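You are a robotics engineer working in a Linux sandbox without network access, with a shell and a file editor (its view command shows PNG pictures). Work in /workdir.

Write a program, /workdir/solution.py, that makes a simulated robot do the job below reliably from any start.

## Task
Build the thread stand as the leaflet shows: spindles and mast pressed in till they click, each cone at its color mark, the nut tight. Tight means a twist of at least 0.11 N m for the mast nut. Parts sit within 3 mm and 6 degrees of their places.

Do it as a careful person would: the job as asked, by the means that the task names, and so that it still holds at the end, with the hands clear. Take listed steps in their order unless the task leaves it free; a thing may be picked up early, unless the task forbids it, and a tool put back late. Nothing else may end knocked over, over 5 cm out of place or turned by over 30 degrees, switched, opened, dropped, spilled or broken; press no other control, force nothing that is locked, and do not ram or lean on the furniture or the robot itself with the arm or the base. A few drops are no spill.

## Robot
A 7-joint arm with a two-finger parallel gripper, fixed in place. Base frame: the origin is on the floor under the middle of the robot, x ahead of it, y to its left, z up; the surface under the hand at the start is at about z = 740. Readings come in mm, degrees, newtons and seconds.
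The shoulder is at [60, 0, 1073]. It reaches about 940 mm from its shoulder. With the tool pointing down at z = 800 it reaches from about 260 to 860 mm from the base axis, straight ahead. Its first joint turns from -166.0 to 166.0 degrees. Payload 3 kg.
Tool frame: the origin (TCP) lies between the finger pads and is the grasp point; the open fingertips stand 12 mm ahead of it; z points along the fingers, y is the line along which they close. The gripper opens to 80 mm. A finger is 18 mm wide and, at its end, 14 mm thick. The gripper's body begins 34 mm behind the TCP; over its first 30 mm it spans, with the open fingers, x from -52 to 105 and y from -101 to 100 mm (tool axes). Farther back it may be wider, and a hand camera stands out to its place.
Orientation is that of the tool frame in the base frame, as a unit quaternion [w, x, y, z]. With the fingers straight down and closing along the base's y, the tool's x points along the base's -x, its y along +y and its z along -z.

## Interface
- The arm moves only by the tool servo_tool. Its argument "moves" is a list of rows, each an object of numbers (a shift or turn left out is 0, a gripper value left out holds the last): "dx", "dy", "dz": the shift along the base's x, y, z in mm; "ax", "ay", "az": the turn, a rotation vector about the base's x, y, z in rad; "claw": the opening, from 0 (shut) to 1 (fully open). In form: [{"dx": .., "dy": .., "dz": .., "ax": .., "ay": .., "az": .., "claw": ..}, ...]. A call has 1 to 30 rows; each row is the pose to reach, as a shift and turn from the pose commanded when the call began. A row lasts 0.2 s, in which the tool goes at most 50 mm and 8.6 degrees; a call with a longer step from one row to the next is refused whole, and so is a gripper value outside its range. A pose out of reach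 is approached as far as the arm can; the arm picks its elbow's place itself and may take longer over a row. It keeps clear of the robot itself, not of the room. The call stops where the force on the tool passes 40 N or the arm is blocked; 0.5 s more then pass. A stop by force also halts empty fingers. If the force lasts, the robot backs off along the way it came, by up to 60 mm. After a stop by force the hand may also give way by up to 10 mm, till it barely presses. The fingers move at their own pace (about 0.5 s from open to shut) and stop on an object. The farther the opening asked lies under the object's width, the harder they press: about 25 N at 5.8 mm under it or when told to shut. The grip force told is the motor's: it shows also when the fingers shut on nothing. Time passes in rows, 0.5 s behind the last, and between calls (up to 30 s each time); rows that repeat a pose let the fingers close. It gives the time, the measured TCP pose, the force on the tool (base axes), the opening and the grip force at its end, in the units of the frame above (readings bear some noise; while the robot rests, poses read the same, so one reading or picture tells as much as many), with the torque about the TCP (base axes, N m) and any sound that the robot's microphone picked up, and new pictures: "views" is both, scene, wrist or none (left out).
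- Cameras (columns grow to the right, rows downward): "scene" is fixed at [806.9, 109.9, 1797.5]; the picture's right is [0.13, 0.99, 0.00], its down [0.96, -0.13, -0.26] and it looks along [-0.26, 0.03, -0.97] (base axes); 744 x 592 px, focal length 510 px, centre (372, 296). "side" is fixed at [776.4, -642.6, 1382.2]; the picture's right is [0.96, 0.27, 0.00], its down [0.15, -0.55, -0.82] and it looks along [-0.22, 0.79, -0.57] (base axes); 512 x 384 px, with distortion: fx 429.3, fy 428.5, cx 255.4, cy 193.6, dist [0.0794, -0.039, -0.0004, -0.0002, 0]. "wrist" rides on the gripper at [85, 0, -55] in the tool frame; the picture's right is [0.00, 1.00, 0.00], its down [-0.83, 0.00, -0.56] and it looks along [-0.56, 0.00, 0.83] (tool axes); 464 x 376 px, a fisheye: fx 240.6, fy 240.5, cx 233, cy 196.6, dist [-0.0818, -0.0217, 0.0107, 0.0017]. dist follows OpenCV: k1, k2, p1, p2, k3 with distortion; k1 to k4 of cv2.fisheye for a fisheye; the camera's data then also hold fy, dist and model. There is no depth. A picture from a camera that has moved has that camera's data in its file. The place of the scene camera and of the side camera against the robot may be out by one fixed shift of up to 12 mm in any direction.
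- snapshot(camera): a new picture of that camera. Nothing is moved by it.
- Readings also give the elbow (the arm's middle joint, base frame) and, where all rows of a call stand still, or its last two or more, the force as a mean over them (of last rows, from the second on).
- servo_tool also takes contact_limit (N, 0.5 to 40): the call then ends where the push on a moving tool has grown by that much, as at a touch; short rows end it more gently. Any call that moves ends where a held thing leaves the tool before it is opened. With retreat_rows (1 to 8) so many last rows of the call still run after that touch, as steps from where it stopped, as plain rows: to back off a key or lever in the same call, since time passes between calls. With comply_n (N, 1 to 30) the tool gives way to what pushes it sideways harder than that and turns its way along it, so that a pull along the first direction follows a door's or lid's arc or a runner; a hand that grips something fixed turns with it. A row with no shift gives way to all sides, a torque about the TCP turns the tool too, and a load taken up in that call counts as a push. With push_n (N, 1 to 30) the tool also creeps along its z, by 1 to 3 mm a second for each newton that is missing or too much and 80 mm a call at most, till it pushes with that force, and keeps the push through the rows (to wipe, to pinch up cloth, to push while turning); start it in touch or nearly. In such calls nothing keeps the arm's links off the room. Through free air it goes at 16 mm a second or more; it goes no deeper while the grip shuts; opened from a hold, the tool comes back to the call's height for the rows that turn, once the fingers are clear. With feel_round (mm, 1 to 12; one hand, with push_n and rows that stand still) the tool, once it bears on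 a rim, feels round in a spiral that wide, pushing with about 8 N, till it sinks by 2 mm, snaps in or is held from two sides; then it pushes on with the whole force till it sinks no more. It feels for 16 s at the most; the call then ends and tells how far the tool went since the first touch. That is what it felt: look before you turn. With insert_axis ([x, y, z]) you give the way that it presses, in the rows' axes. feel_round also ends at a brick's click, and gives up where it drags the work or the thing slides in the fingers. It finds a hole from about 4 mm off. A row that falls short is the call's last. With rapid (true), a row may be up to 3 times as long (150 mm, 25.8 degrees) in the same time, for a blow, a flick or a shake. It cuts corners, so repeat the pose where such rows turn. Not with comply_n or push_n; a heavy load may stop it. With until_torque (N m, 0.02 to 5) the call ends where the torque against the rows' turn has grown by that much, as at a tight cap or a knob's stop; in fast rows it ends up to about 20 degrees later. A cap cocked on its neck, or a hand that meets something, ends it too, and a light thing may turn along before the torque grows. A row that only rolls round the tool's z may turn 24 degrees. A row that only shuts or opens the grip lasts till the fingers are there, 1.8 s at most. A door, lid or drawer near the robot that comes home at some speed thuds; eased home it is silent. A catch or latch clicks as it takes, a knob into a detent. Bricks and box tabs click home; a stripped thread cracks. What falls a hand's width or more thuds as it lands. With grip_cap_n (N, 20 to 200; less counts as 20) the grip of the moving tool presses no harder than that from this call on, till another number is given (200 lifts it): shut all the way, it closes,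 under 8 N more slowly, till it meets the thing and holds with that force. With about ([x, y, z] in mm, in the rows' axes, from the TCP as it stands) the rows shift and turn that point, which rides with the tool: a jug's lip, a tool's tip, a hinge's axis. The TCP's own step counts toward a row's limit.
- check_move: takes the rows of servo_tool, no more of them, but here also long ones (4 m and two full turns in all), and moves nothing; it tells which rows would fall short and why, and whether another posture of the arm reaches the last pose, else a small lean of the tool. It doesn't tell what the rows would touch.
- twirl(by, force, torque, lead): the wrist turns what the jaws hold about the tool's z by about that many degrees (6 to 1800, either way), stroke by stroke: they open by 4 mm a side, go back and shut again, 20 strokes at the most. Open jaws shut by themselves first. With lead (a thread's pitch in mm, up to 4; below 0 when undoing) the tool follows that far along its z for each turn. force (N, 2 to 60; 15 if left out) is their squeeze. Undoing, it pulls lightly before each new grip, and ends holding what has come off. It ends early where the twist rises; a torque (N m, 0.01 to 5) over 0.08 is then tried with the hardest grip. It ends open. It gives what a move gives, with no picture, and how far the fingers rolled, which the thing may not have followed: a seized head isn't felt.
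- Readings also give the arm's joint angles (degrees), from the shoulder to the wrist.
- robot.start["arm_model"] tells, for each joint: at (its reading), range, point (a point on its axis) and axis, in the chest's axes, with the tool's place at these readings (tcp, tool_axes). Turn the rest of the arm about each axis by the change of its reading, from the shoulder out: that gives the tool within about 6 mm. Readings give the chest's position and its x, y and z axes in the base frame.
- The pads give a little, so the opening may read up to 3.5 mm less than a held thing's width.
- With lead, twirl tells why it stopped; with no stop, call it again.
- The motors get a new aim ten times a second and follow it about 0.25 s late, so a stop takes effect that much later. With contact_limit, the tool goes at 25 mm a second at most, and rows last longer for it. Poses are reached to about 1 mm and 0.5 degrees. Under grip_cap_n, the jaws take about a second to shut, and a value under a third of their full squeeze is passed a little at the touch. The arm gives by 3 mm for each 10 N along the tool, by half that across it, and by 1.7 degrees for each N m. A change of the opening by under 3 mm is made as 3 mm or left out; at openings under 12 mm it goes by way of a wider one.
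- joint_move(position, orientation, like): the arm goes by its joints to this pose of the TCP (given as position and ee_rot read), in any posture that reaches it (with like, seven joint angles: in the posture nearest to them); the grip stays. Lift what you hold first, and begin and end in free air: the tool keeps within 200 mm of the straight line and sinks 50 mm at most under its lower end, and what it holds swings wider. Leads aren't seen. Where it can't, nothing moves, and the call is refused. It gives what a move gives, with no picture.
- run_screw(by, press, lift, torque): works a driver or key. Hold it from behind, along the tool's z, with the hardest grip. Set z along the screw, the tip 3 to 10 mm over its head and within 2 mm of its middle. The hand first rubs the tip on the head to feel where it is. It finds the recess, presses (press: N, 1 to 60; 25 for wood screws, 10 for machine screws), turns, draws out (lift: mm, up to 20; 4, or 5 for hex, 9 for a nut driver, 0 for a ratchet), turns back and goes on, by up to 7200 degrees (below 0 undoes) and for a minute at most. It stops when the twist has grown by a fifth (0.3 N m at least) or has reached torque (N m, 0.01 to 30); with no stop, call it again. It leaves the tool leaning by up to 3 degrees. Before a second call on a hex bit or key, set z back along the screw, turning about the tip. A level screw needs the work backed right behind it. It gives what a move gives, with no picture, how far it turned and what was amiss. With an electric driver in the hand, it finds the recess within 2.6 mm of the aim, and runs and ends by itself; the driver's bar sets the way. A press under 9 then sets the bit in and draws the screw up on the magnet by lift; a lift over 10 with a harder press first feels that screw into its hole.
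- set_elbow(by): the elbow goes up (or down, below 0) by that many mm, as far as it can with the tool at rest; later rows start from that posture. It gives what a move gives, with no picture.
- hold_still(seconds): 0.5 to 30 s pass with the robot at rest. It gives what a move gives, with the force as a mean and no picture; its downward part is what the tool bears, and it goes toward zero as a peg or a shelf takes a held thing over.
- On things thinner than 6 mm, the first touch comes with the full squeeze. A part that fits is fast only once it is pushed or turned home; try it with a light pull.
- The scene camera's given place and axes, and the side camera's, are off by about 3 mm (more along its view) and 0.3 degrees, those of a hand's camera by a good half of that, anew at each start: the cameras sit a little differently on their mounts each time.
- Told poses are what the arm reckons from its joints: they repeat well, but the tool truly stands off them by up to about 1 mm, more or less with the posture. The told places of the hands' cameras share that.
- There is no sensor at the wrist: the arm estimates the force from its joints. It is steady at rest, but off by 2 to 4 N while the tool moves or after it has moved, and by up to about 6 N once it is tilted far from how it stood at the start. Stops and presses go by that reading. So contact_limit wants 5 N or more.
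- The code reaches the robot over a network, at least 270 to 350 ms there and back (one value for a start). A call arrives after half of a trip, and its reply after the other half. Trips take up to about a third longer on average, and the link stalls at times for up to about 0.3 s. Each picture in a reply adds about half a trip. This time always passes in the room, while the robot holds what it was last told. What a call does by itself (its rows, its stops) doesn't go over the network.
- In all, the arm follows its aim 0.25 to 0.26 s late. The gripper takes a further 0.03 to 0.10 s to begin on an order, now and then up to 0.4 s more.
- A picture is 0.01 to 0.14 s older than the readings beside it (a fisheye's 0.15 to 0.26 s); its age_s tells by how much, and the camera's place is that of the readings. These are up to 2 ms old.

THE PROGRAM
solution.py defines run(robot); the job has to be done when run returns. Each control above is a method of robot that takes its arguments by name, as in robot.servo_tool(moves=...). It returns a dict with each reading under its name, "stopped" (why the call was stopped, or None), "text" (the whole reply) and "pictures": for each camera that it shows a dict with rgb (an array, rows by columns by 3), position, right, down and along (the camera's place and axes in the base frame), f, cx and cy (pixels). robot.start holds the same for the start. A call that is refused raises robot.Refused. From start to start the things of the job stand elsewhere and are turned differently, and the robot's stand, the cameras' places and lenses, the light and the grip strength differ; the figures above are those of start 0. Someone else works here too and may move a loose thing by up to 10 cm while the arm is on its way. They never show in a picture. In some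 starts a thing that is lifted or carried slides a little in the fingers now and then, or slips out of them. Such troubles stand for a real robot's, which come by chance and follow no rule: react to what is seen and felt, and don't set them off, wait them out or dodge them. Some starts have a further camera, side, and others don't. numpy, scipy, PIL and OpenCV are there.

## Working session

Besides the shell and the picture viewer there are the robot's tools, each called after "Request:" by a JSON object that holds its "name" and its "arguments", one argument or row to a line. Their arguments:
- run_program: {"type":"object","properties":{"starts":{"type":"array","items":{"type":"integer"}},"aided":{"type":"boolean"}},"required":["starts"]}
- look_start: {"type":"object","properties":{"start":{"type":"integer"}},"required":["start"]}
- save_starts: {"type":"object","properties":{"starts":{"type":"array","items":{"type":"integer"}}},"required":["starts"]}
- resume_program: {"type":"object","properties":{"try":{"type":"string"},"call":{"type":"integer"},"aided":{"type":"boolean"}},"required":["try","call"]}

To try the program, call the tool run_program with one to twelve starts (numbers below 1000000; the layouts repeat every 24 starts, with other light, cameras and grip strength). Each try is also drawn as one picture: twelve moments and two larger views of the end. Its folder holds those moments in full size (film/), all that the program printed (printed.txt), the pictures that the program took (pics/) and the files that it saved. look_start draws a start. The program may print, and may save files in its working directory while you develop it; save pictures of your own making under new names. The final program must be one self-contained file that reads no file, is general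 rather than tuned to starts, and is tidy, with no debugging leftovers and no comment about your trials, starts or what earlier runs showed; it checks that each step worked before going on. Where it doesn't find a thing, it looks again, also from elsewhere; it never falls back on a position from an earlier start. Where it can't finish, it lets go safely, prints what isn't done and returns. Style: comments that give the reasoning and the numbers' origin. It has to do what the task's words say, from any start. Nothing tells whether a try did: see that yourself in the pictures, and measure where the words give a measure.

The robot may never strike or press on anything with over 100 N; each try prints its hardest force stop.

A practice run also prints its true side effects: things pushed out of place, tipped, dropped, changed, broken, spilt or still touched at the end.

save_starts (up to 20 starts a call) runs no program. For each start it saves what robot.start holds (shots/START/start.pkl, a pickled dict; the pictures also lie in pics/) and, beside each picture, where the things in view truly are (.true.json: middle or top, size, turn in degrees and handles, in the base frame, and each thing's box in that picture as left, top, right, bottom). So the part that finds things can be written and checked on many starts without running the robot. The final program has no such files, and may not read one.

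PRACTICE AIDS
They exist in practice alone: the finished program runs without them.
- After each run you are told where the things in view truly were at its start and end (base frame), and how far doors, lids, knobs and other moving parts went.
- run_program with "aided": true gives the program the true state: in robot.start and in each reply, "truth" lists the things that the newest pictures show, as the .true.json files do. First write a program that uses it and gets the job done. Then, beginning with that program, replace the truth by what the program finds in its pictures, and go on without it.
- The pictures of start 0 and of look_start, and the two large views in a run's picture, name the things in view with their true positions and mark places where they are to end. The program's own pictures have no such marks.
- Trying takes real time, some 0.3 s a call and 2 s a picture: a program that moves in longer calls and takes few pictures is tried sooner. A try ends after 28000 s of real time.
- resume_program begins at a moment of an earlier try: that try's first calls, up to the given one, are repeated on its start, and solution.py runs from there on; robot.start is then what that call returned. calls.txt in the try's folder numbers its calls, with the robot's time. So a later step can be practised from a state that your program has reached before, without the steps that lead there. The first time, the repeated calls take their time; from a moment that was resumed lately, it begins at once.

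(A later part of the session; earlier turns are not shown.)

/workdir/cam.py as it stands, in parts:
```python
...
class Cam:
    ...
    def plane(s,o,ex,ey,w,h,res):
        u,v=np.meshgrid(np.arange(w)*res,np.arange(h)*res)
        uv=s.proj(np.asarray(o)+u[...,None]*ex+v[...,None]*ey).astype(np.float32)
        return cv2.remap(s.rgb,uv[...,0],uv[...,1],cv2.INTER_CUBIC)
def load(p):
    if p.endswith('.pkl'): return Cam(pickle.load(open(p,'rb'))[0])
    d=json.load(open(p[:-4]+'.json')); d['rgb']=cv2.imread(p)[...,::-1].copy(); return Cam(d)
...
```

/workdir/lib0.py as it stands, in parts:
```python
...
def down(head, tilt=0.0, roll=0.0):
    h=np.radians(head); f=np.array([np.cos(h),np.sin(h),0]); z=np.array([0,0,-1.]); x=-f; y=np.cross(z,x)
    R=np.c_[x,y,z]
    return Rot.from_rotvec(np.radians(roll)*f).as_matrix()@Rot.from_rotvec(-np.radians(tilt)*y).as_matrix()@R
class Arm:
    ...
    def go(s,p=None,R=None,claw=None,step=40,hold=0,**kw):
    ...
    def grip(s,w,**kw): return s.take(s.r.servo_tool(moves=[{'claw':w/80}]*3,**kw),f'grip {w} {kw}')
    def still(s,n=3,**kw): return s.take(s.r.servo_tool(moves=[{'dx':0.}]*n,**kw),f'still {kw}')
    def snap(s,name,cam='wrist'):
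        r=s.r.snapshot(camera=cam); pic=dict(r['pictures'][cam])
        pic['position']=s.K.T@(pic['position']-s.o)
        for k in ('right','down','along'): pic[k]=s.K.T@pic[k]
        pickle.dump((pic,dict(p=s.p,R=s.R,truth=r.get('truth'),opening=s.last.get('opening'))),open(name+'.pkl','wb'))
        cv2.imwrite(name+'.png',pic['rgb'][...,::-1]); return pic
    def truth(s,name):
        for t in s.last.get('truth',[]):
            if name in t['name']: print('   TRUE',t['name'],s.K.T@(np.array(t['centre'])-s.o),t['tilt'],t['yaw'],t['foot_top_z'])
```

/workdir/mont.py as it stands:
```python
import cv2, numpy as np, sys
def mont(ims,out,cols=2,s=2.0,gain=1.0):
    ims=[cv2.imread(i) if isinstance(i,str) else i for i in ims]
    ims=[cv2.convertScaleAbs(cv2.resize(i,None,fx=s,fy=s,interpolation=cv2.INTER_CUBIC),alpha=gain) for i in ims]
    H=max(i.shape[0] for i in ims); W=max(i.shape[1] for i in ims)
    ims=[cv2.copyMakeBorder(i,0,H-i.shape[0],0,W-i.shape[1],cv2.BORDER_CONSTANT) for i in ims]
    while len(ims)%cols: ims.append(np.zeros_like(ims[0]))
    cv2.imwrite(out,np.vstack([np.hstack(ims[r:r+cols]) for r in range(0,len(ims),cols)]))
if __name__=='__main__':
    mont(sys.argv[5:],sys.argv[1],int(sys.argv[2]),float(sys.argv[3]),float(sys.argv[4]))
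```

View /workdir/v/a.png

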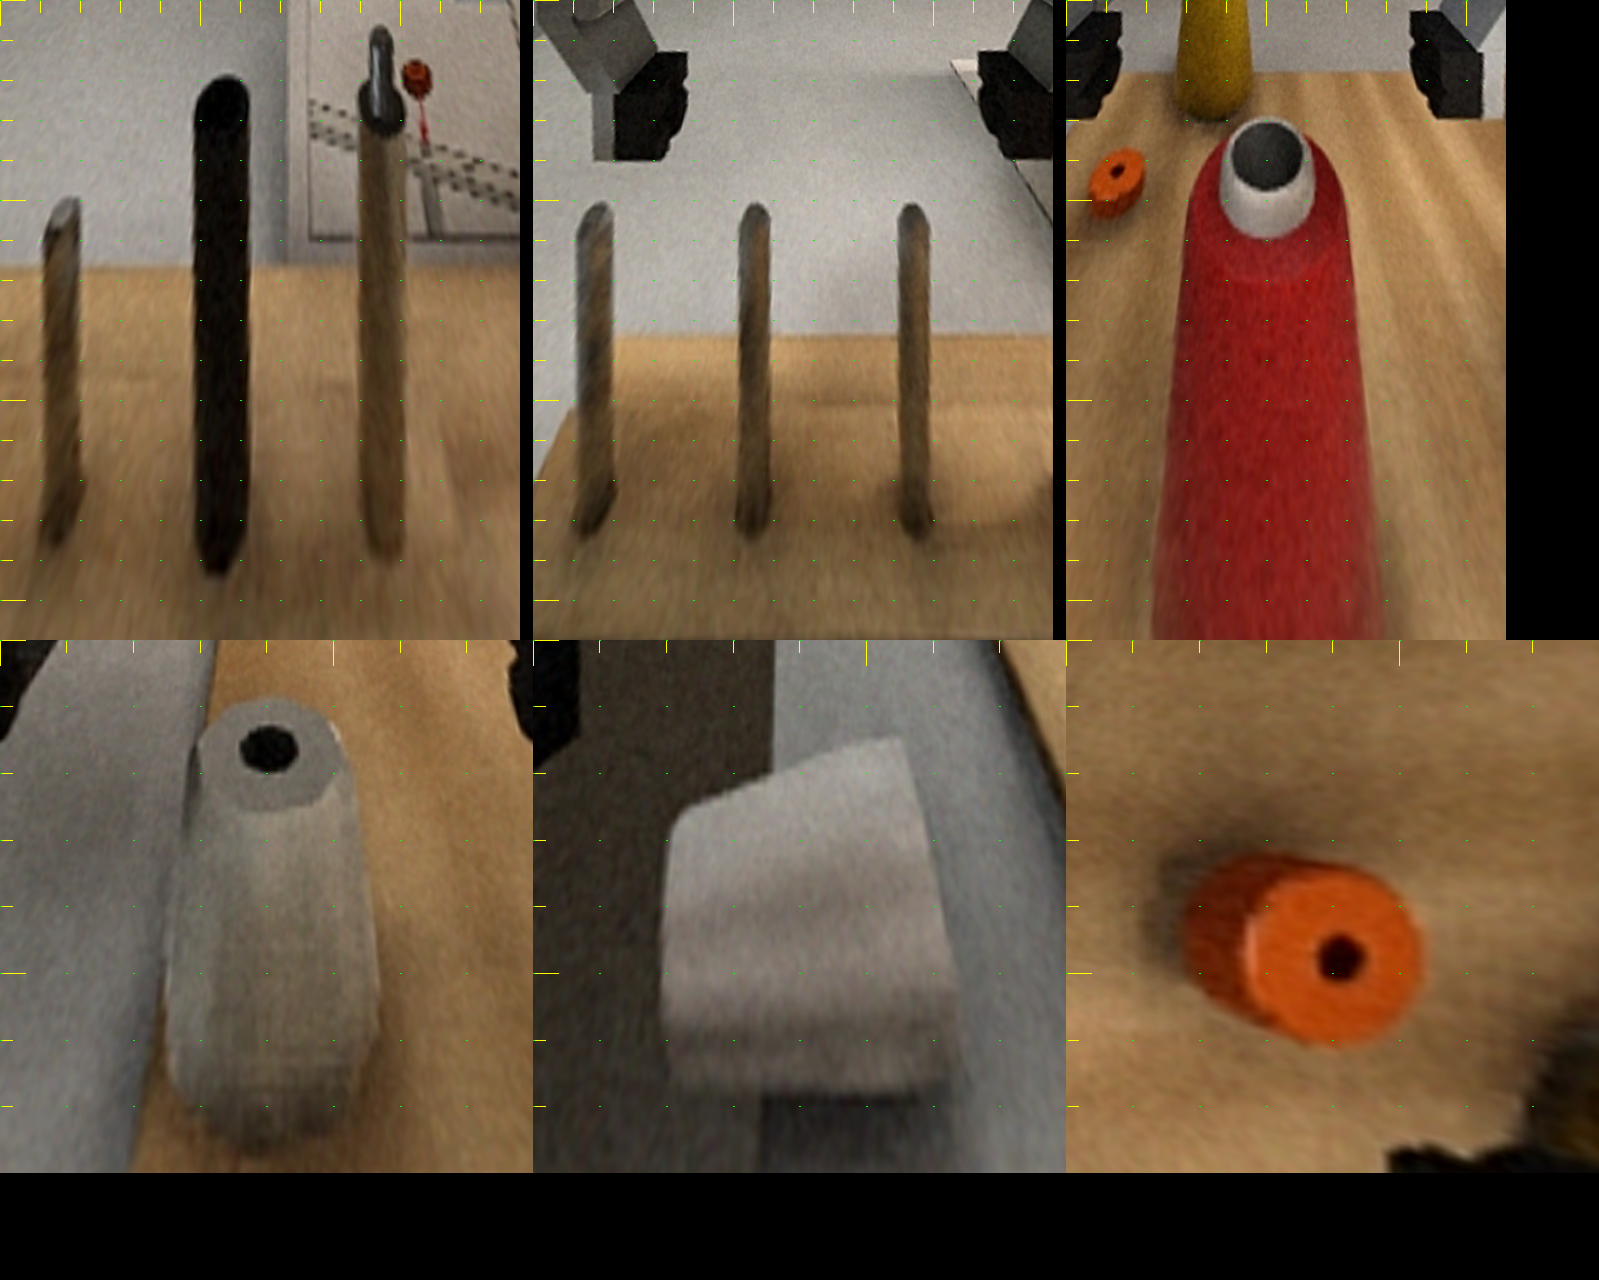

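```bash
cd /workdir; cat > meas.py <<'E'
from cam import *
from mont import mont
import copy
from scipy.spatial.transform import Rotation as Rot
np.set_printoptions(precision=2,suppress=True)
def adj(c,x):
    c=copy.copy(c); c.o=c.o+x[:3]@c.M; c.M=Rot.from_rotvec(np.radians(x[3:6])).as_matrix()@c.M; return c
x0=np.array([0.78,5.3-8.65*.56,-6.76+8.65*.83,.14,-.3,.1])
ex,ey,ez=np.eye(3)
def grid(c,o,a,b,w,h,res,g=1.5):
    im=c.plane(np.array(o,float),a,b,int(w/res),int(h/res),res)[...,::-1].copy(); im=cv2.convertScaleAbs(im,alpha=g)
    for t in range(0,w,10): cv2.line(im,(int(t/res),0),(int(t/res),12 if t%50 else 25),(0,255,255)); 
    for t in range(0,h,10): cv2.line(im,(0,int(t/res)),(12 if t%50 else 25,int(t/res)),(0,255,255)); 
    for t in range(0,w,10):
        for u in range(0,h,10): im[int(u/res):int(u/res)+2,int(t/res):int(t/res)+2]=(0,255,0) if (t%50 or u%50) else (0,0,255)
    return im
E
cat > t.py <<'E'
from meas import *
d='runs/004_start0/'
ims=[]
for n in ('hand0','hand1'):
    pic,st=pickle.load(open(d+n+'.pkl','rb')); c=Cam(pic); R=st['R'];p=st['p']
    print(R.T@(c.o-p))
    if n=='hand0': ims.append(grid(c,p-150*R[:,1]-200*R[:,2]-0*R[:,0],R[:,1],R[:,2],300,240,.33,1))
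    else: ims.append(grid(c,p-150*R[:,0]-200*R[:,2],R[:,0],R[:,2],300,240,.33,1))
pic,st=pickle.load(open(d+'hand3.pkl','rb')); c=adj(Cam(pic),x0); R=st['R'];p=st['p']
ims.append(grid(c,p-50*R[:,1]-50*R[:,2]+9*R[:,0],R[:,1],R[:,2],100,80,.12,1))
c=adj(load(d+'top2.pkl'.replace('top2','m1')),x0)
ims.append(grid(c,(-420,60,767),ex,-ey,300,240,.33))
mont(ims,'v/a.png',2,1)
E
python3 t.py
```

```text
[-397.73  -38.95   61.83]
[-38.48 397.13  63.77]
```

View /workdir/v/a.png

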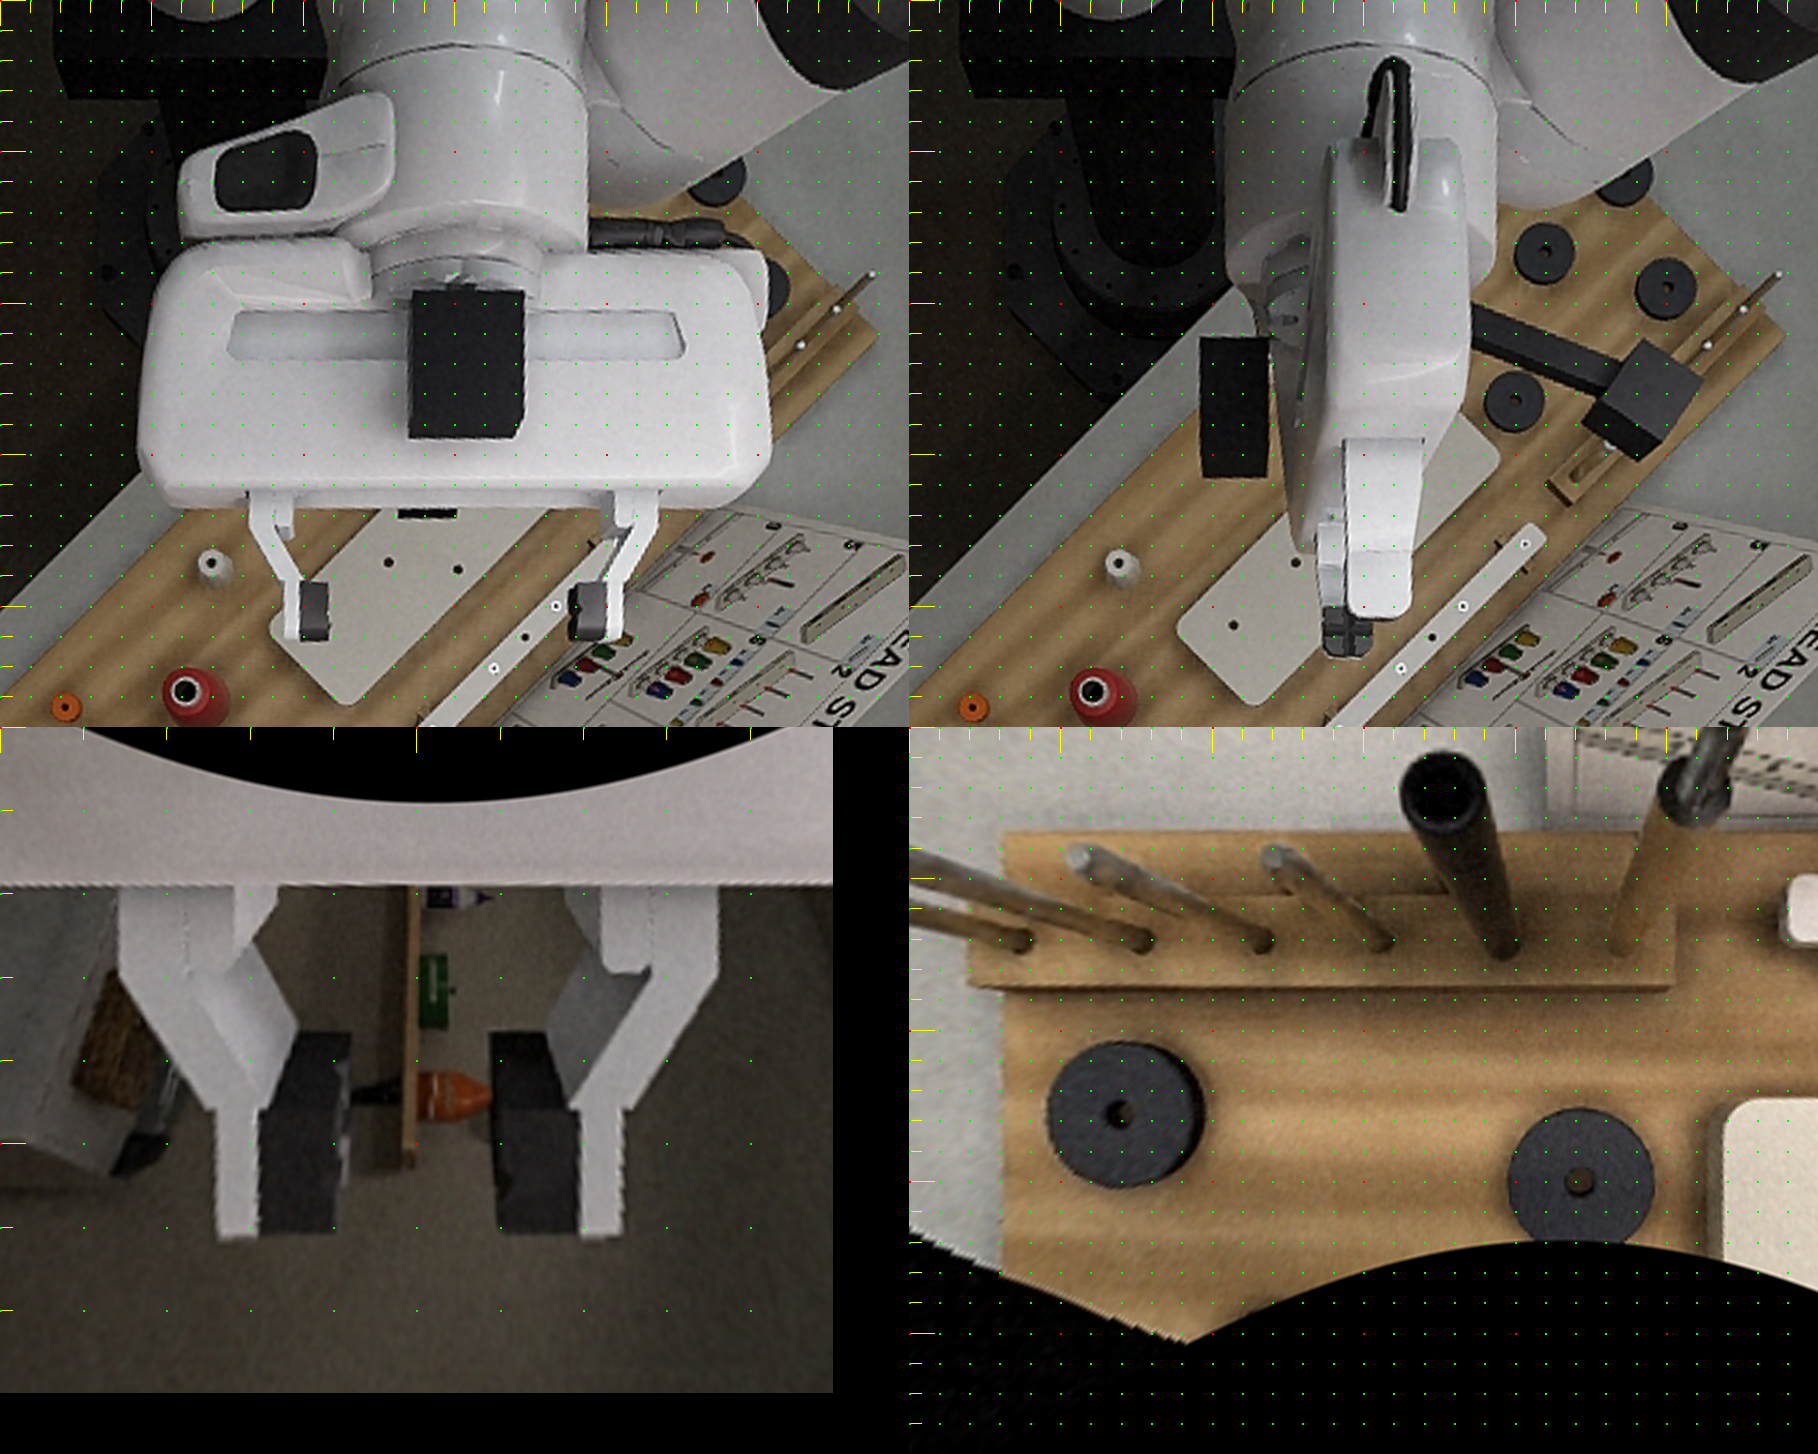

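```bash
cd /workdir
cat lib0.py > solution.py; cat >> solution.py <<'E'
def run(robot):
    a=Arm(robot)
    holes=[(-112.3,-126.8),(-37.3,-126.8),(37.6,-126.8),(112.6,-126.8)]
    for i,sx in enumerate((-385,-345,-305,-265)):
        h=90 if i<2 else 45
        a.go((sx,-10,920),down(h),claw=26,hold=1)
        a.go((sx,-10,829),hold=1,step=25)
        if i==0: a.snap('sp_pre')
        a.grip(0, **({'grip_cap_n':200} if i==1 else {}))
        a.go((sx,-10,860),step=10,hold=2)
        a.go((sx,-10,940),hold=1); a.truth('spindle')
        x,y=holes[i]
        x+=(0,0.8,1.5,2.5)[i]
        a.go((x,y,940),down(90),hold=1)
        a.go((x,y,853),hold=2); a.snap(f'sp_over{i}'); a.truth('spindle')
        a.go((x,y,825),step=4,contact_limit=7); a.still()
        if i<1:
            a.go(a.p-[0,0,10],step=2,contact_limit=30); a.still()
        else:
            a.still(5,push_n=28,feel_round=4); a.still()
        a.snap(f'sp_in{i}'); a.truth('spindle')
        a.grip(26); a.go((x,y,920),hold=1); a.truth('spindle')
    a.go((-198,-93,920),down(45),claw=70,hold=1)
    a.go((-198,-93,762),hold=1); a.snap('pad_pre')
    a.grip(47); a.grip(44)
    a.go((-198,-93,900),hold=1); a.snap('pad_held'); a.truth('pad')
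    x,y=holes[0]
    a.go((x,y,900),down(90),hold=1)
    a.go((x,y,865),hold=1); a.snap('pad_over'); a.truth('pad')
    a.go((x,y,782),step=5,contact_limit=6); a.still(); a.truth('pad')
    a.grip(62); a.go((x,y,900),hold=1); a.snap('pad_done'); a.truth('pad')
    a.go((-63,-268,900),down(90),claw=50,hold=1)
    a.go((-63,-268,772),hold=1)
    a.grip(0)
    a.go((-63,-268,900),hold=1); a.snap('h_held'); a.truth('holder')
    a.go((x,y,900),hold=1)
    a.go((x,y,875),hold=1); a.snap('h_over'); a.truth('holder')
    a.go((x,y,800),step=5,contact_limit=6); a.still(); a.truth('holder')
    a.grip(50); a.go((x,y,900),hold=1); a.snap('h_done'); a.truth('holder')
E
```

```text
(no output)
```

Request:
{"name": "run_program", "arguments": {
  "starts": [0],
  "aided": true
}}

```text
start 0: the program ran to its end; ended at 174 s after 89 calls; force stops 0; side effects: none; picture: runs/005_start0/film.png
truly, at the start (base frame, mm): foam pad middle [370.0, 483.0, 753.0], turned -49.0 degrees; cone holder middle [379.0, 215.0, 768.0], turned 179.0 degrees; yellow thread cone middle [806.0, -137.0, 802.0], turned -66.0 degrees; foam pad middle [467.0, 351.0, 753.0], turned 126.0 degrees; cone holder middle [283.0, 195.0, 754.0], turned -44.0 degrees; green thread cone middle [800.0, 72.0, 802.0], turned -45.0 degrees; foam pad middle [272.0, 445.0, 753.0], turned -148.0 degrees; cone holder middle [439.0, 132.0, 768.0], turned 9.0 degrees; red thread cone middle [726.0, -2.0, 802.0], turned -45.0 degrees; foam pad middle [339.0, 378.0, 753.0], turned -155.0 degrees; cone holder middle [613.0, 12.0, 768.0], turned -10.0 degrees; blue thread cone middle [923.0, 51.0, 802.0], turned 125.0 degrees; thread guide bar middle [673.0, 277.0, 765.0], turned -45.0 degrees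; spindle middle [394.0, 542.0, 794.0], turned -45.0 degrees; spindle middle [422.0, 514.0, 794.0], turned -45.0 degrees; spindle middle [450.0, 486.0, 794.0], turned -45.0 degrees
truly, at the end (base frame, mm): foam pad middle [370.0, 483.0, 753.0], turned -49.0 degrees; cone holder middle [379.0, 215.0, 768.0], turned 179.0 degrees; yellow thread cone middle [806.0, -137.0, 802.0], turned -66.0 degrees; foam pad middle [504.0, 267.0, 775.0], turned 171.0 degrees; cone holder middle [283.0, 195.0, 754.0], turned -44.0 degrees; green thread cone middle [801.0, 72.0, 802.0], turned -45.0 degrees; foam pad middle [272.0, 446.0, 753.0], turned -148.0 degrees; cone holder middle [504.0, 268.0, 799.0], turned 10.0 degrees; red thread cone middle [726.0, -2.0, 802.0], turned -45.0 degrees; foam pad middle [340.0, 378.0, 753.0], turned -155.0 degrees; cone holder middle [613.0, 12.0, 768.0], turned -10.0 degrees; blue thread cone middle [924.0, 51.0, 802.0], turned 125.0 degrees; thread guide bar middle [673.0, 277.0, 765.0], turned -45.0 degrees; spindle middle [504.0, 267.0, 800.0], turned -45.0 degrees; spindle middle [557.0, 214.0, 800.0], turned -46.0 degrees; spindle middle [610.0, 161.0, 802.0], turned 24.0 degrees
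8.2, 1.1, 153.6, -4.2, 8.2, -23.0] []
go [ -63. -268.  900.] None {} | t 161.2 p [ -63.14 -268.63  899.8 ] F [ 0.   -0.99  2.2 ] T [0.0, -0.17, -0.12] op 30.1 25.0 q [15.4, -6.4, 4.0, 155.9, 0.4, 30.5, -26.3] []
   TRUE cone holder [-164.05 -251.73  768.  ] 0 179.0 [749.0, 787.0]
   TRUE cone holder [-217.79 -333.75  754.  ] 97 -44.0 [730.0, 777.0]
   TRUE cone holder [ -62.93 -267.99  896.  ] 0 9.0 [877.0, 915.0]
   TRUE cone holder [ 144.96 -229.81  768.  ] 0 -10.0 [749.0, 787.0]
go [-112.3 -126.8  900. ] None {} | t 163.5 p [-112.71 -126.57  900.5 ] F [-0.07  0.78  0.9 ] T [-0.09, 0.02, 0.12] op 30.1 25.2 q [21.3, 10.4, 9.7, 133.6, -3.3, 36.2, -11.9] []
go [-112.3 -126.8  875. ] None {} | t 164.7 p [-111.94 -126.78  874.8 ] F [-0.07  0.35  2.7 ] T [-0.06, 0.01, 0.01] op 30.1 24.9 q [21.5, 13.6, 9.3, 133.9, -4.5, 32.7, -11.1] []
   TRUE cone holder [-164.05 -251.73  768.  ] 0 179.0 [749.0, 787.0]
   TRUE cone holder [-217.79 -333.75  754.  ] 97 -44.0 [730.0, 777.0]
   TRUE cone holder [-112.43 -126.57  871.  ] 0 9.0 [852.0, 890.0]
   TRUE cone holder [ 144.96 -229.81  768.  ] 0 -10.0 [749.0, 787.0]
go [-112.3 -126.8  800. ] None {'contact_limit': 6} | t 169.0 p [-111.86 -126.57  811.9 ] F [-1.27 -0.42  1.7 ] T [-0.03, -0.12, 0.13] op 30.1 24.9 q [24.3, 22.4, 6.1, 133.2, -6.2, 24.7, -9.9] ["stopped in row 15: the force on the tool changed by as much as was asked; the commanded pose now lies on the row's line, as far along as the tool got"]
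still {} | t 170.4 p [-111.86 -126.57  811.9 ] F [-1.24 -0.47  1.63] T [-0.03, -0.11, 0.13] op 30.1 25.0 q [24.2, 22.4, 6.1, 133.2, -6.2, 24.7, -9.9] []
   TRUE cone holder [-164.05 -251.73  768.  ] 0 179.0 [749.0, 787.0]
   TRUE cone holder [-217.79 -333.75  754.  ] 97 -44.0 [730.0, 777.0]
   TRUE cone holder [-111.72 -125.87  808.  ] 0 10.0 [789.0, 827.0]
   TRUE cone holder [ 144.96 -229.81  768.  ] 0 -10.0 [749.0, 787.0]
grip 50 {} | t 172.0 p [-111.86 -126.43  811.9 ] F [-1.13 -0.21  1.56] T [-0.04, -0.11, 0.13] op 50.0 0.1 q [24.2, 22.4, 6.1, 133.2, -6.2, 24.7, -9.9] []
go [-112.3 -126.8  900. ] None {} | t 173.6 p [-112.78 -127.49  899.4 ] F [ 0.57 -0.71  1.1 ] T [0.01, 0.09, 0.04] op 50.0 0.1 q [22.7, 10.4, 8.2, 133.8, -2.9, 36.0, -12.2] []
   TRUE cone holder [-164.05 -251.73  768.  ] 0 179.0 [749.0, 787.0]
   TRUE cone holder [-217.79 -333.75  754.  ] 97 -44.0 [730.0, 777.0]
   TRUE cone holder [-113.14 -125.87  799.  ] 0 10.0 [780.0, 818.0]
   TRUE cone holder [ 144.96 -229.81  768.  ] 0 -10.0 [749.0, 787.0]
```

```bash
cd /workdir; d=$(ls -d runs/* | tail -1); echo $d; sed -e 's/ T \[[^]]*\]//; s/ q \[[^]]*\]//' $d/printed.txt | cut -c1-420 | awk '!(/TRUE/ && seen[$0]++)'
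```

```text
runs/005_start0
start | t 0.0 p [-117.95 -204.21 1092.7 ] F [0. 0. 0.] op 79.9 0.1 []
go [-385.  -10.  920.] 26 {} | t 2.9 p [-385.66   -9.9   919.7 ] F [0.78 0.78 2.  ] op 26.3 0.1 []
go [-385.  -10.  829.] None {} | t 4.7 p [-384.03   -9.69  829.5 ] F [-0.64  0.21  0.8 ] op 26.3 0.1 []
grip 0 {} | t 6.8 p [-384.03   -9.69  829.7 ] F [-0.59  0.3   0.88] op 7.9 25.1 []
go [-385.  -10.  860.] None {} | t 8.8 p [-385.3   -10.25  859.7 ] F [1.03 0.44 0.2 ] op 7.9 25.0 []
go [-385.  -10.  940.] None {} | t 10.4 p [-384.88   -9.83  940.4 ] F [1.27 0.85 2.  ] op 7.9 25.0 []
   TRUE spindle [-384.67   -9.9   905.  ] 0 -45.0 [860.0, 951.0]
   TRUE spindle [-345.07   -9.9   794.  ] 0 -45.0 [749.0, 840.0]
   TRUE spindle [-305.47   -9.9   794.  ] 0 -45.0 [749.0, 840.0]
go [-112.3 -126.8  940. ] None {} | t 13.0 p [-111.94 -127.07  939.3 ] F [0.71 0.71 0.4 ] op 7.9 25.1 []
go [-112.3 -126.8  853. ] None {} | t 14.8 p [-113.07 -126.93  852.9 ] F [0.45 0.63 0.96] op 7.9 25.1 []
   TRUE spindle [-113.84 -126.57  818.  ] 0 -45.0 [772.0, 863.0]
go [-112.3 -126.8  825. ] None {'contact_limit': 7} | t 17.3 p [-112.5  -126.64  835.8 ] F [-0.35 -0.92 -0.7 ] op 7.9 24.8 ['heard: snap', "stopped in row 6: the force on the tool changed by as much as was asked; the commanded pose now lies on the row's line, as far along as the tool got"]
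still {} | t 18.7 p [-112.43 -126.71  835.8 ] F [-0.55 -1.6  -0.7 ] op 7.9 24.9 []
go [-112.43 -126.71  825.8 ] None {'contact_limit': 30} | t 20.5 p [-112.36 -126.36  835.8 ] F [-2.19 -8.7  21.3 ] op 7.9 25.2 []
still {} | t 21.9 p [-112.36 -126.22  835.8 ] F [-2.18 -8.67 21.09] op 7.9 24.2 []
   TRUE spindle [-112.43 -126.57  800.  ] 0 -45.0 [755.0, 846.0]
grip 26 {} | t 24.8 p [-112.43 -126.43  835.7 ] F [0.49 0.74 2.03] op 25.9 0.0 []
go [-112.3 -126.8  920. ] None {} | t 26.4 p [-112.5  -126.64  910.9 ] F [-0.21  0.21  0.5 ] op 25.9 0.1 []
   TRUE spindle [-304.76   -9.19  794.  ] 0 -45.0 [749.0, 840.0]
go [-345.  -10.  920.] 26 {} | t 28.8 p [-344.79  -10.04  920.2 ] F [1.48 0.07 1.3 ] op 25.9 0.0 []
go [-345.  -10.  829.] None {} | t 30.6 p [-344.71  -10.25  828.6 ] F [ 1.06 -0.21  2.7 ] op 25.9 0.0 []
grip 0 {'grip_cap_n': 200} | t 32.2 p [-344.64  -10.18  828.7 ] F [ 1.04 -0.18  2.75] op 7.9 24.9 []
go [-345.  -10.  860.] None {} | t 34.2 p [-345.56   -9.83  859.9 ] F [1.24 0.25 1.22] op 7.9 24.9 []
go [-345.  -10.  940.] None {} | t 35.8 p [-344.86  -10.25  940.1 ] F [-0.    0.14  0.7 ] op 7.9 24.4 []
   TRUE spindle [-345.07   -9.9   906.  ] 0 -45.0 [860.0, 951.0]
go [ -36.5 -126.8  940. ] None {} | t 38.6 p [ -35.57 -126.93  939.8 ] F [-0.35 -0.35  1.4 ] op 7.9 25.2 []
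go [ -36.5 -126.8  853. ] None {} | t 40.4 p [ -36.98 -127.07  853.2 ] F [0.1  0.58 1.11] op 7.9 24.5 []
   TRUE spindle [ -37.48 -126.57  819.  ] 0 -45.0 [773.0, 864.0]
go [ -36.5 -126.8  825. ] None {'contact_limit': 7} | t 43.1 p [ -37.41 -127.07  834.8 ] F [-0.85 -2.55 -0.5 ] op 7.9 24.9 ['heard: snap', "stopped in row 7: the force on the tool changed by as much as was asked; the commanded pose now lies on the row's line, as far along as the tool got"]
still {} | t 44.5 p [ -37.41 -127.07  834.8 ] F [-0.87 -2.79 -0.49] op 7.9 25.6 []
still {'push_n': 28, 'feel_round': 4} | t 52.7 p [ -37.41 -127.07  834.7 ] F [-1.2  -0.49  9.41] op 7.9 25.0 ['the tool went since the first touch: [-0.1, 0.0, -0.1]', 'stopped in row 5: it sank and bears again, or is held from two sides; the commanded pose is now the measured one']
still {} | t 54.1 p [ -37.41 -127.07  834.7 ] F [-0.08 -0.76  0.6 ] op 7.9 24.9 []
   TRUE spindle [ -37.48 -126.57  800.  ] 0 -46.0 [755.0, 846.0]
grip 26 {} | t 56.1 p [ -37.48 -127.14  834.7 ] F [0.19 0.04 0.53] op 25.9 0.1 []
go [ -36.5 -126.8  920. ] None {} | t 57.7 p [ -36.2  -126.71  919.6 ] F [-0.07 -0.07  1.1 ] op 25.9 0.2 []
go [-305.  -10.  920.] 26 {} | t 60.5 p [-305.26   -9.55  919.8 ] F [ 0.28 -0.28  0.7 ] op 25.9 0.1 []
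go [-305.  -10.  829.] None {} | t 62.3 p [-304.98   -9.97  829.3 ] F [-0.07  0.92  1.4 ] op 25.9 0.0 []
grip 0 {} | t 63.9 p [-304.9   -10.04  829.4 ] F [0.01 0.87 1.47] op 7.9 25.1 []
go [-305.  -10.  860.] None {} | t 65.9 p [-305.19  -10.18  859.5 ] F [0.74 0.64 0.42] op 7.9 24.7 []
go [-305.  -10.  940.] None {} | t 67.5 p [-303.84   -9.97  940.3 ] F [ 0.21 -0.49  1.3 ] op 7.9 25.2 []
   TRUE spindle [-304.06   -9.9   905.  ] 0 -45.0 [860.0, 951.0]
go [  39.1 -126.8  940. ] None {} | t 70.5 p [  38.82 -126.36  939.5 ] F [ 0.42 -0.57  0.7 ] op 7.9 24.7 []
go [  39.1 -126.8  853. ] None {} | t 72.3 p [  39.24 -127.21  853.5 ] F [-0.28  1.29  0.89] op 7.9 25.0 []
   TRUE spindle [  38.89 -126.57  819.  ] 0 0.0 [773.0, 864.0]
go [  39.1 -126.8  825. ] None {'contact_limit': 7} | t 75.0 p [  38.61 -127.14  836.6 ] F [0.07 0.07 2.2 ] op 7.9 25.1 ["stopped in row 7: the force on the tool changed by as much as was asked; the commanded pose now lies on the row's line, as far along as the tool got"]
still {} | t 76.4 p [  38.47 -127.14  836.6 ] F [-0.02  0.06  1.84] op 7.9 25.1 []
still {'push_n': 28, 'feel_round': 4} | t 93.9 p [  37.26 -126.5   834.3 ] F [-0.95 -0.18  9.11] op 7.9 24.5 ['the tool went since the first touch: [-0.7, 1.0, -2.0]']
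still {} | t 95.3 p [  37.19 -126.43  834.3 ] F [ 0.47 -0.93  8.06] op 7.9 24.9 []
   TRUE spindle [  37.48 -126.57  801.  ] 1 25.0 [756.0, 847.0]
grip 26 {} | t 97.8 p [  37.05 -126.43  834.6 ] F [ 0.76 -0.17  0.22] op 25.9 0.0 []
go [  39.1 -126.8  920. ] None {} | t 99.4 p [  38.04 -127.7   915.7 ] F [0.71 0.99 1.3 ] op 25.9 0.1 []
   TRUE spindle [  37.48 -126.57  802.  ] 0 24.0 [756.0, 847.0]
go [-265.  -10.  920.] 26 {} | t 102.3 p [-265.09  -10.25  920.1 ] F [0.64 0.64 0.1 ] op 25.9 0.0 []
go [-265.  -10.  829.] None {} | t 104.2 p [-264.88   -9.9   828.7 ] F [-0.57 -0.71  1.8 ] op 25.9 0.1 []
grip 0 {} | t 105.8 p [-264.81   -9.83  828.9 ] F [-0.46 -0.69  1.92] op 7.9 25.2 []
go [-265.  -10.  860.] None {} | t 107.8 p [-264.6   -10.04  859.4 ] F [ 0.52 -0.24  1.81] op 7.9 25.0 []
go [-265.  -10.  940.] None {} | t 109.4 p [-264.88  -10.47  940.5 ] F [ 0.14 -0.14  2.  ] op 7.9 24.5 []
go [ 115.1 -126.8  940. ] None {} | t 112.5 p [ 114.98 -126.43  940.1 ] F [0.71 0.42 2.  ] op 7.9 24.7 []
go [ 115.1 -126.8  853. ] None {} | t 114.3 p [ 114.69 -126.29  852.9 ] F [1.61 0.44 0.47] op 7.9 24.9 []
go [ 115.1 -126.8  825. ] None {'contact_limit': 7} | t 116.2 p [ 114.55 -126.15  851.2 ] F [ 1.56 -0.28  1.5 ] op 7.9 25.4 ["stopped in row 3: the force on the tool changed by as much as was asked; the commanded pose now lies on the row's line, as far along as the tool got"]
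still {} | t 117.5 p [ 114.62 -126.08  851.2 ] F [ 1.46 -0.3   0.79] op 7.9 25.2 []
still {'push_n': 28, 'feel_round': 4} | t 126.6 p [ 112.71 -126.71  830.6 ] F [ 0.67 -0.64  9.98] op 7.9 25.4 ['the tool went since the first touch: [-2.1, 1.0, -20.4]', 'heard: snap', 'stopped in row 5: it sank and bears again, or is held from two sides; the commanded pose is now the measured one']
still {} | t 128.0 p [ 112.78 -126.64  830.5 ] F [-0.93  0.35  1.52] op 7.9 24.7 []
grip 26 {} | t 130.1 p [ 113.7  -126.15  830.6 ] F [-0.23 -0.33  1.92] op 25.9 0.1 []
go [ 115.1 -126.8  920. ] None {} | t 131.7 p [ 114.48 -127.07  919.9 ] F [-0.42  0.42  1.1 ] op 25.9 0.1 []
go [-198.  -93.  920.] 70 {} | t 134.3 p [-198.2   -93.13  920.3 ] F [ 0.57 -0.28  2.4 ] op 69.7 0.1 []
go [-198.  -93.  762.] None {} | t 136.1 p [-197.21  -92.98  761.4 ] F [0.07 0.64 3.2 ] op 69.7 0.1 []
grip 47 {} | t 138.2 p [-198.06  -93.41  761.7 ] F [-0.47 -0.23  1.94] op 47.7 2.1 []
grip 44 {} | t 139.7 p [-197.99  -93.48  761.8 ] F [-0.45 -0.22  1.89] op 40.0 13.9 ['stopped in row 3: the held thing left the tool; the commanded pose is now the measured one']
go [-198.  -93.  900.] None {} | t 141.5 p [-198.13  -92.77  899.8 ] F [-0.57  0.14 -0.4 ] op 45.4 4.1 []
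   TRUE foam pad [-359.92  -68.59  753.  ] 0 -49.0 [749.0, 758.0]
   TRUE foam pad [-197.99  -91.92  892.  ] 0 126.0 [887.0, 896.0]
   TRUE foam pad [-403.05 -164.05  753.  ] 0 -148.0 [749.0, 758.0]
   TRUE foam pad [-306.88 -164.05  753.  ] 0 -155.0 [749.0, 758.0]
go [-112.3 -126.8  900. ] None {} | t 144.1 p [-111.65 -126.64  900.5 ] F [-1.13  0.85  1.1 ] op 45.4 4.8 []
go [-112.3 -126.8  865. ] None {} | t 145.3 p [-112.92 -127.21  864.6 ] F [ 0.28 -0.85  0.9 ] op 45.4 4.8 []
   TRUE foam pad [-112.43 -126.57  856.  ] 0 171.0 [852.0, 861.0]
go [-112.3 -126.8  782. ] None {'contact_limit': 6} | t 149.2 p [-112.29 -126.29  811.9 ] F [-1.91 -0.49  3.3 ] op 45.4 4.2 ["stopped in row 13: the force on the tool changed by as much as was asked; the commanded pose now lies on the row's line, as far along as the tool got"]
still {} | t 150.6 p [-112.85 -126.85  812.  ] F [-0.45 -0.39  1.72] op 45.2 4.3 []
   TRUE foam pad [-112.43 -126.57  804.  ] 0 171.0 [799.0, 808.0]
grip 62 {} | t 152.2 p [-112.85 -126.85  812.1 ] F [-0.54 -0.45  1.53] op 62.3 0.0 []
go [-112.3 -126.8  900. ] None {} | t 153.8 p [-112.08 -126.93  900.  ] F [0.28 0.71 1.9 ] op 62.3 0.1 []
   TRUE foam pad [-112.43 -126.57  775.  ] 0 171.0 [771.0, 780.0]
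go [ -63. -268.  900.] 50 {} | t 156.0 p [ -63.29 -267.78  899.7 ] F [0.42 0.42 0.9 ] op 50.2 0.1 []
go [ -63. -268.  772.] None {} | t 157.8 p [ -62.3  -268.35  771.8 ] F [-0.28  0.85  1.8 ] op 50.2 0.0 []
grip 0 {} | t 159.4 p [ -62.37 -268.42  772.  ] F [-0.3   0.9   1.72] op 30.1 25.2 []
go [ -63. -268.  900.] None {} | t 161.2 p [ -63.14 -268.63  899.8 ] F [ 0.   -0.99  2.2 ] op 30.1 25.0 []
   TRUE cone holder [-164.05 -251.73  768.  ] 0 179.0 [749.0, 787.0]
   TRUE cone holder [-217.79 -333.75  754.  ] 97 -44.0 [730.0, 777.0]
   TRUE cone holder [ -62.93 -267.99  896.  ] 0 9.0 [877.0, 915.0]
   TRUE cone holder [ 144.96 -229.81  768.  ] 0 -10.0 [749.0, 787.0]
go [-112.3 -126.8  900. ] None {} | t 163.5 p [-112.71 -126.57  900.5 ] F [-0.07  0.78  0.9 ] op 30.1 25.2 []
go [-112.3 -126.8  875. ] None {} | t 164.7 p [-111.94 -126.78  874.8 ] F [-0.07  0.35  2.7 ] op 30.1 24.9 []
   TRUE cone holder [-112.43 -126.57  871.  ] 0 9.0 [852.0, 890.0]
go [-112.3 -126.8  800. ] None {'contact_limit': 6} | t 169.0 p [-111.86 -126.57  811.9 ] F [-1.27 -0.42  1.7 ] op 30.1 24.9 ["stopped in row 15: the force on the tool changed by as much as was asked; the commanded pose now lies on the row's line, as far along as the tool got"]
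still {} | t 170.4 p [-111.86 -126.57  811.9 ] F [-1.24 -0.47  1.63] op 30.1 25.0 []
   TRUE cone holder [-111.72 -125.87  808.  ] 0 10.0 [789.0, 827.0]
grip 50 {} | t 172.0 p [-111.86 -126.43  811.9 ] F [-1.13 -0.21  1.56] op 50.0 0.1 []
go [-112.3 -126.8  900. ] None {} | t 173.6 p [-112.78 -127.49  899.4 ] F [ 0.57 -0.71  1.1 ] op 50.0 0.1 []
   TRUE cone holder [-113.14 -125.87  799.  ] 0 10.0 [780.0, 818.0]
```

```bash
cd /workdir
d=runs/005_start0; ls -l --time-style=full-iso $d $d/pics | awk '{print $7,$9}' | sort | sed -n '1,12p;$p'; cd $d; python3 ../../mont.py ../../v/a.png 4 1 1.4 sp_pre.png sp_over0.png sp_in0.png sp_over3.png pad_pre.png pad_held.png pad_over.png pad_done.png h_held.png h_over.png h_done.png sp_in2.png
```

```text
 
 
 
 
 
00:00:00.000000000 000_scene.json
00:00:00.000000000 000_scene.png
00:00:00.000000000 000_side.json
00:00:00.000000000 000_side.png
00:00:00.000000000 000_wrist.json
00:00:00.000000000 000_wrist.png
00:00:00.000000000 003_wrist.json
01:30:36.647133764 film
```

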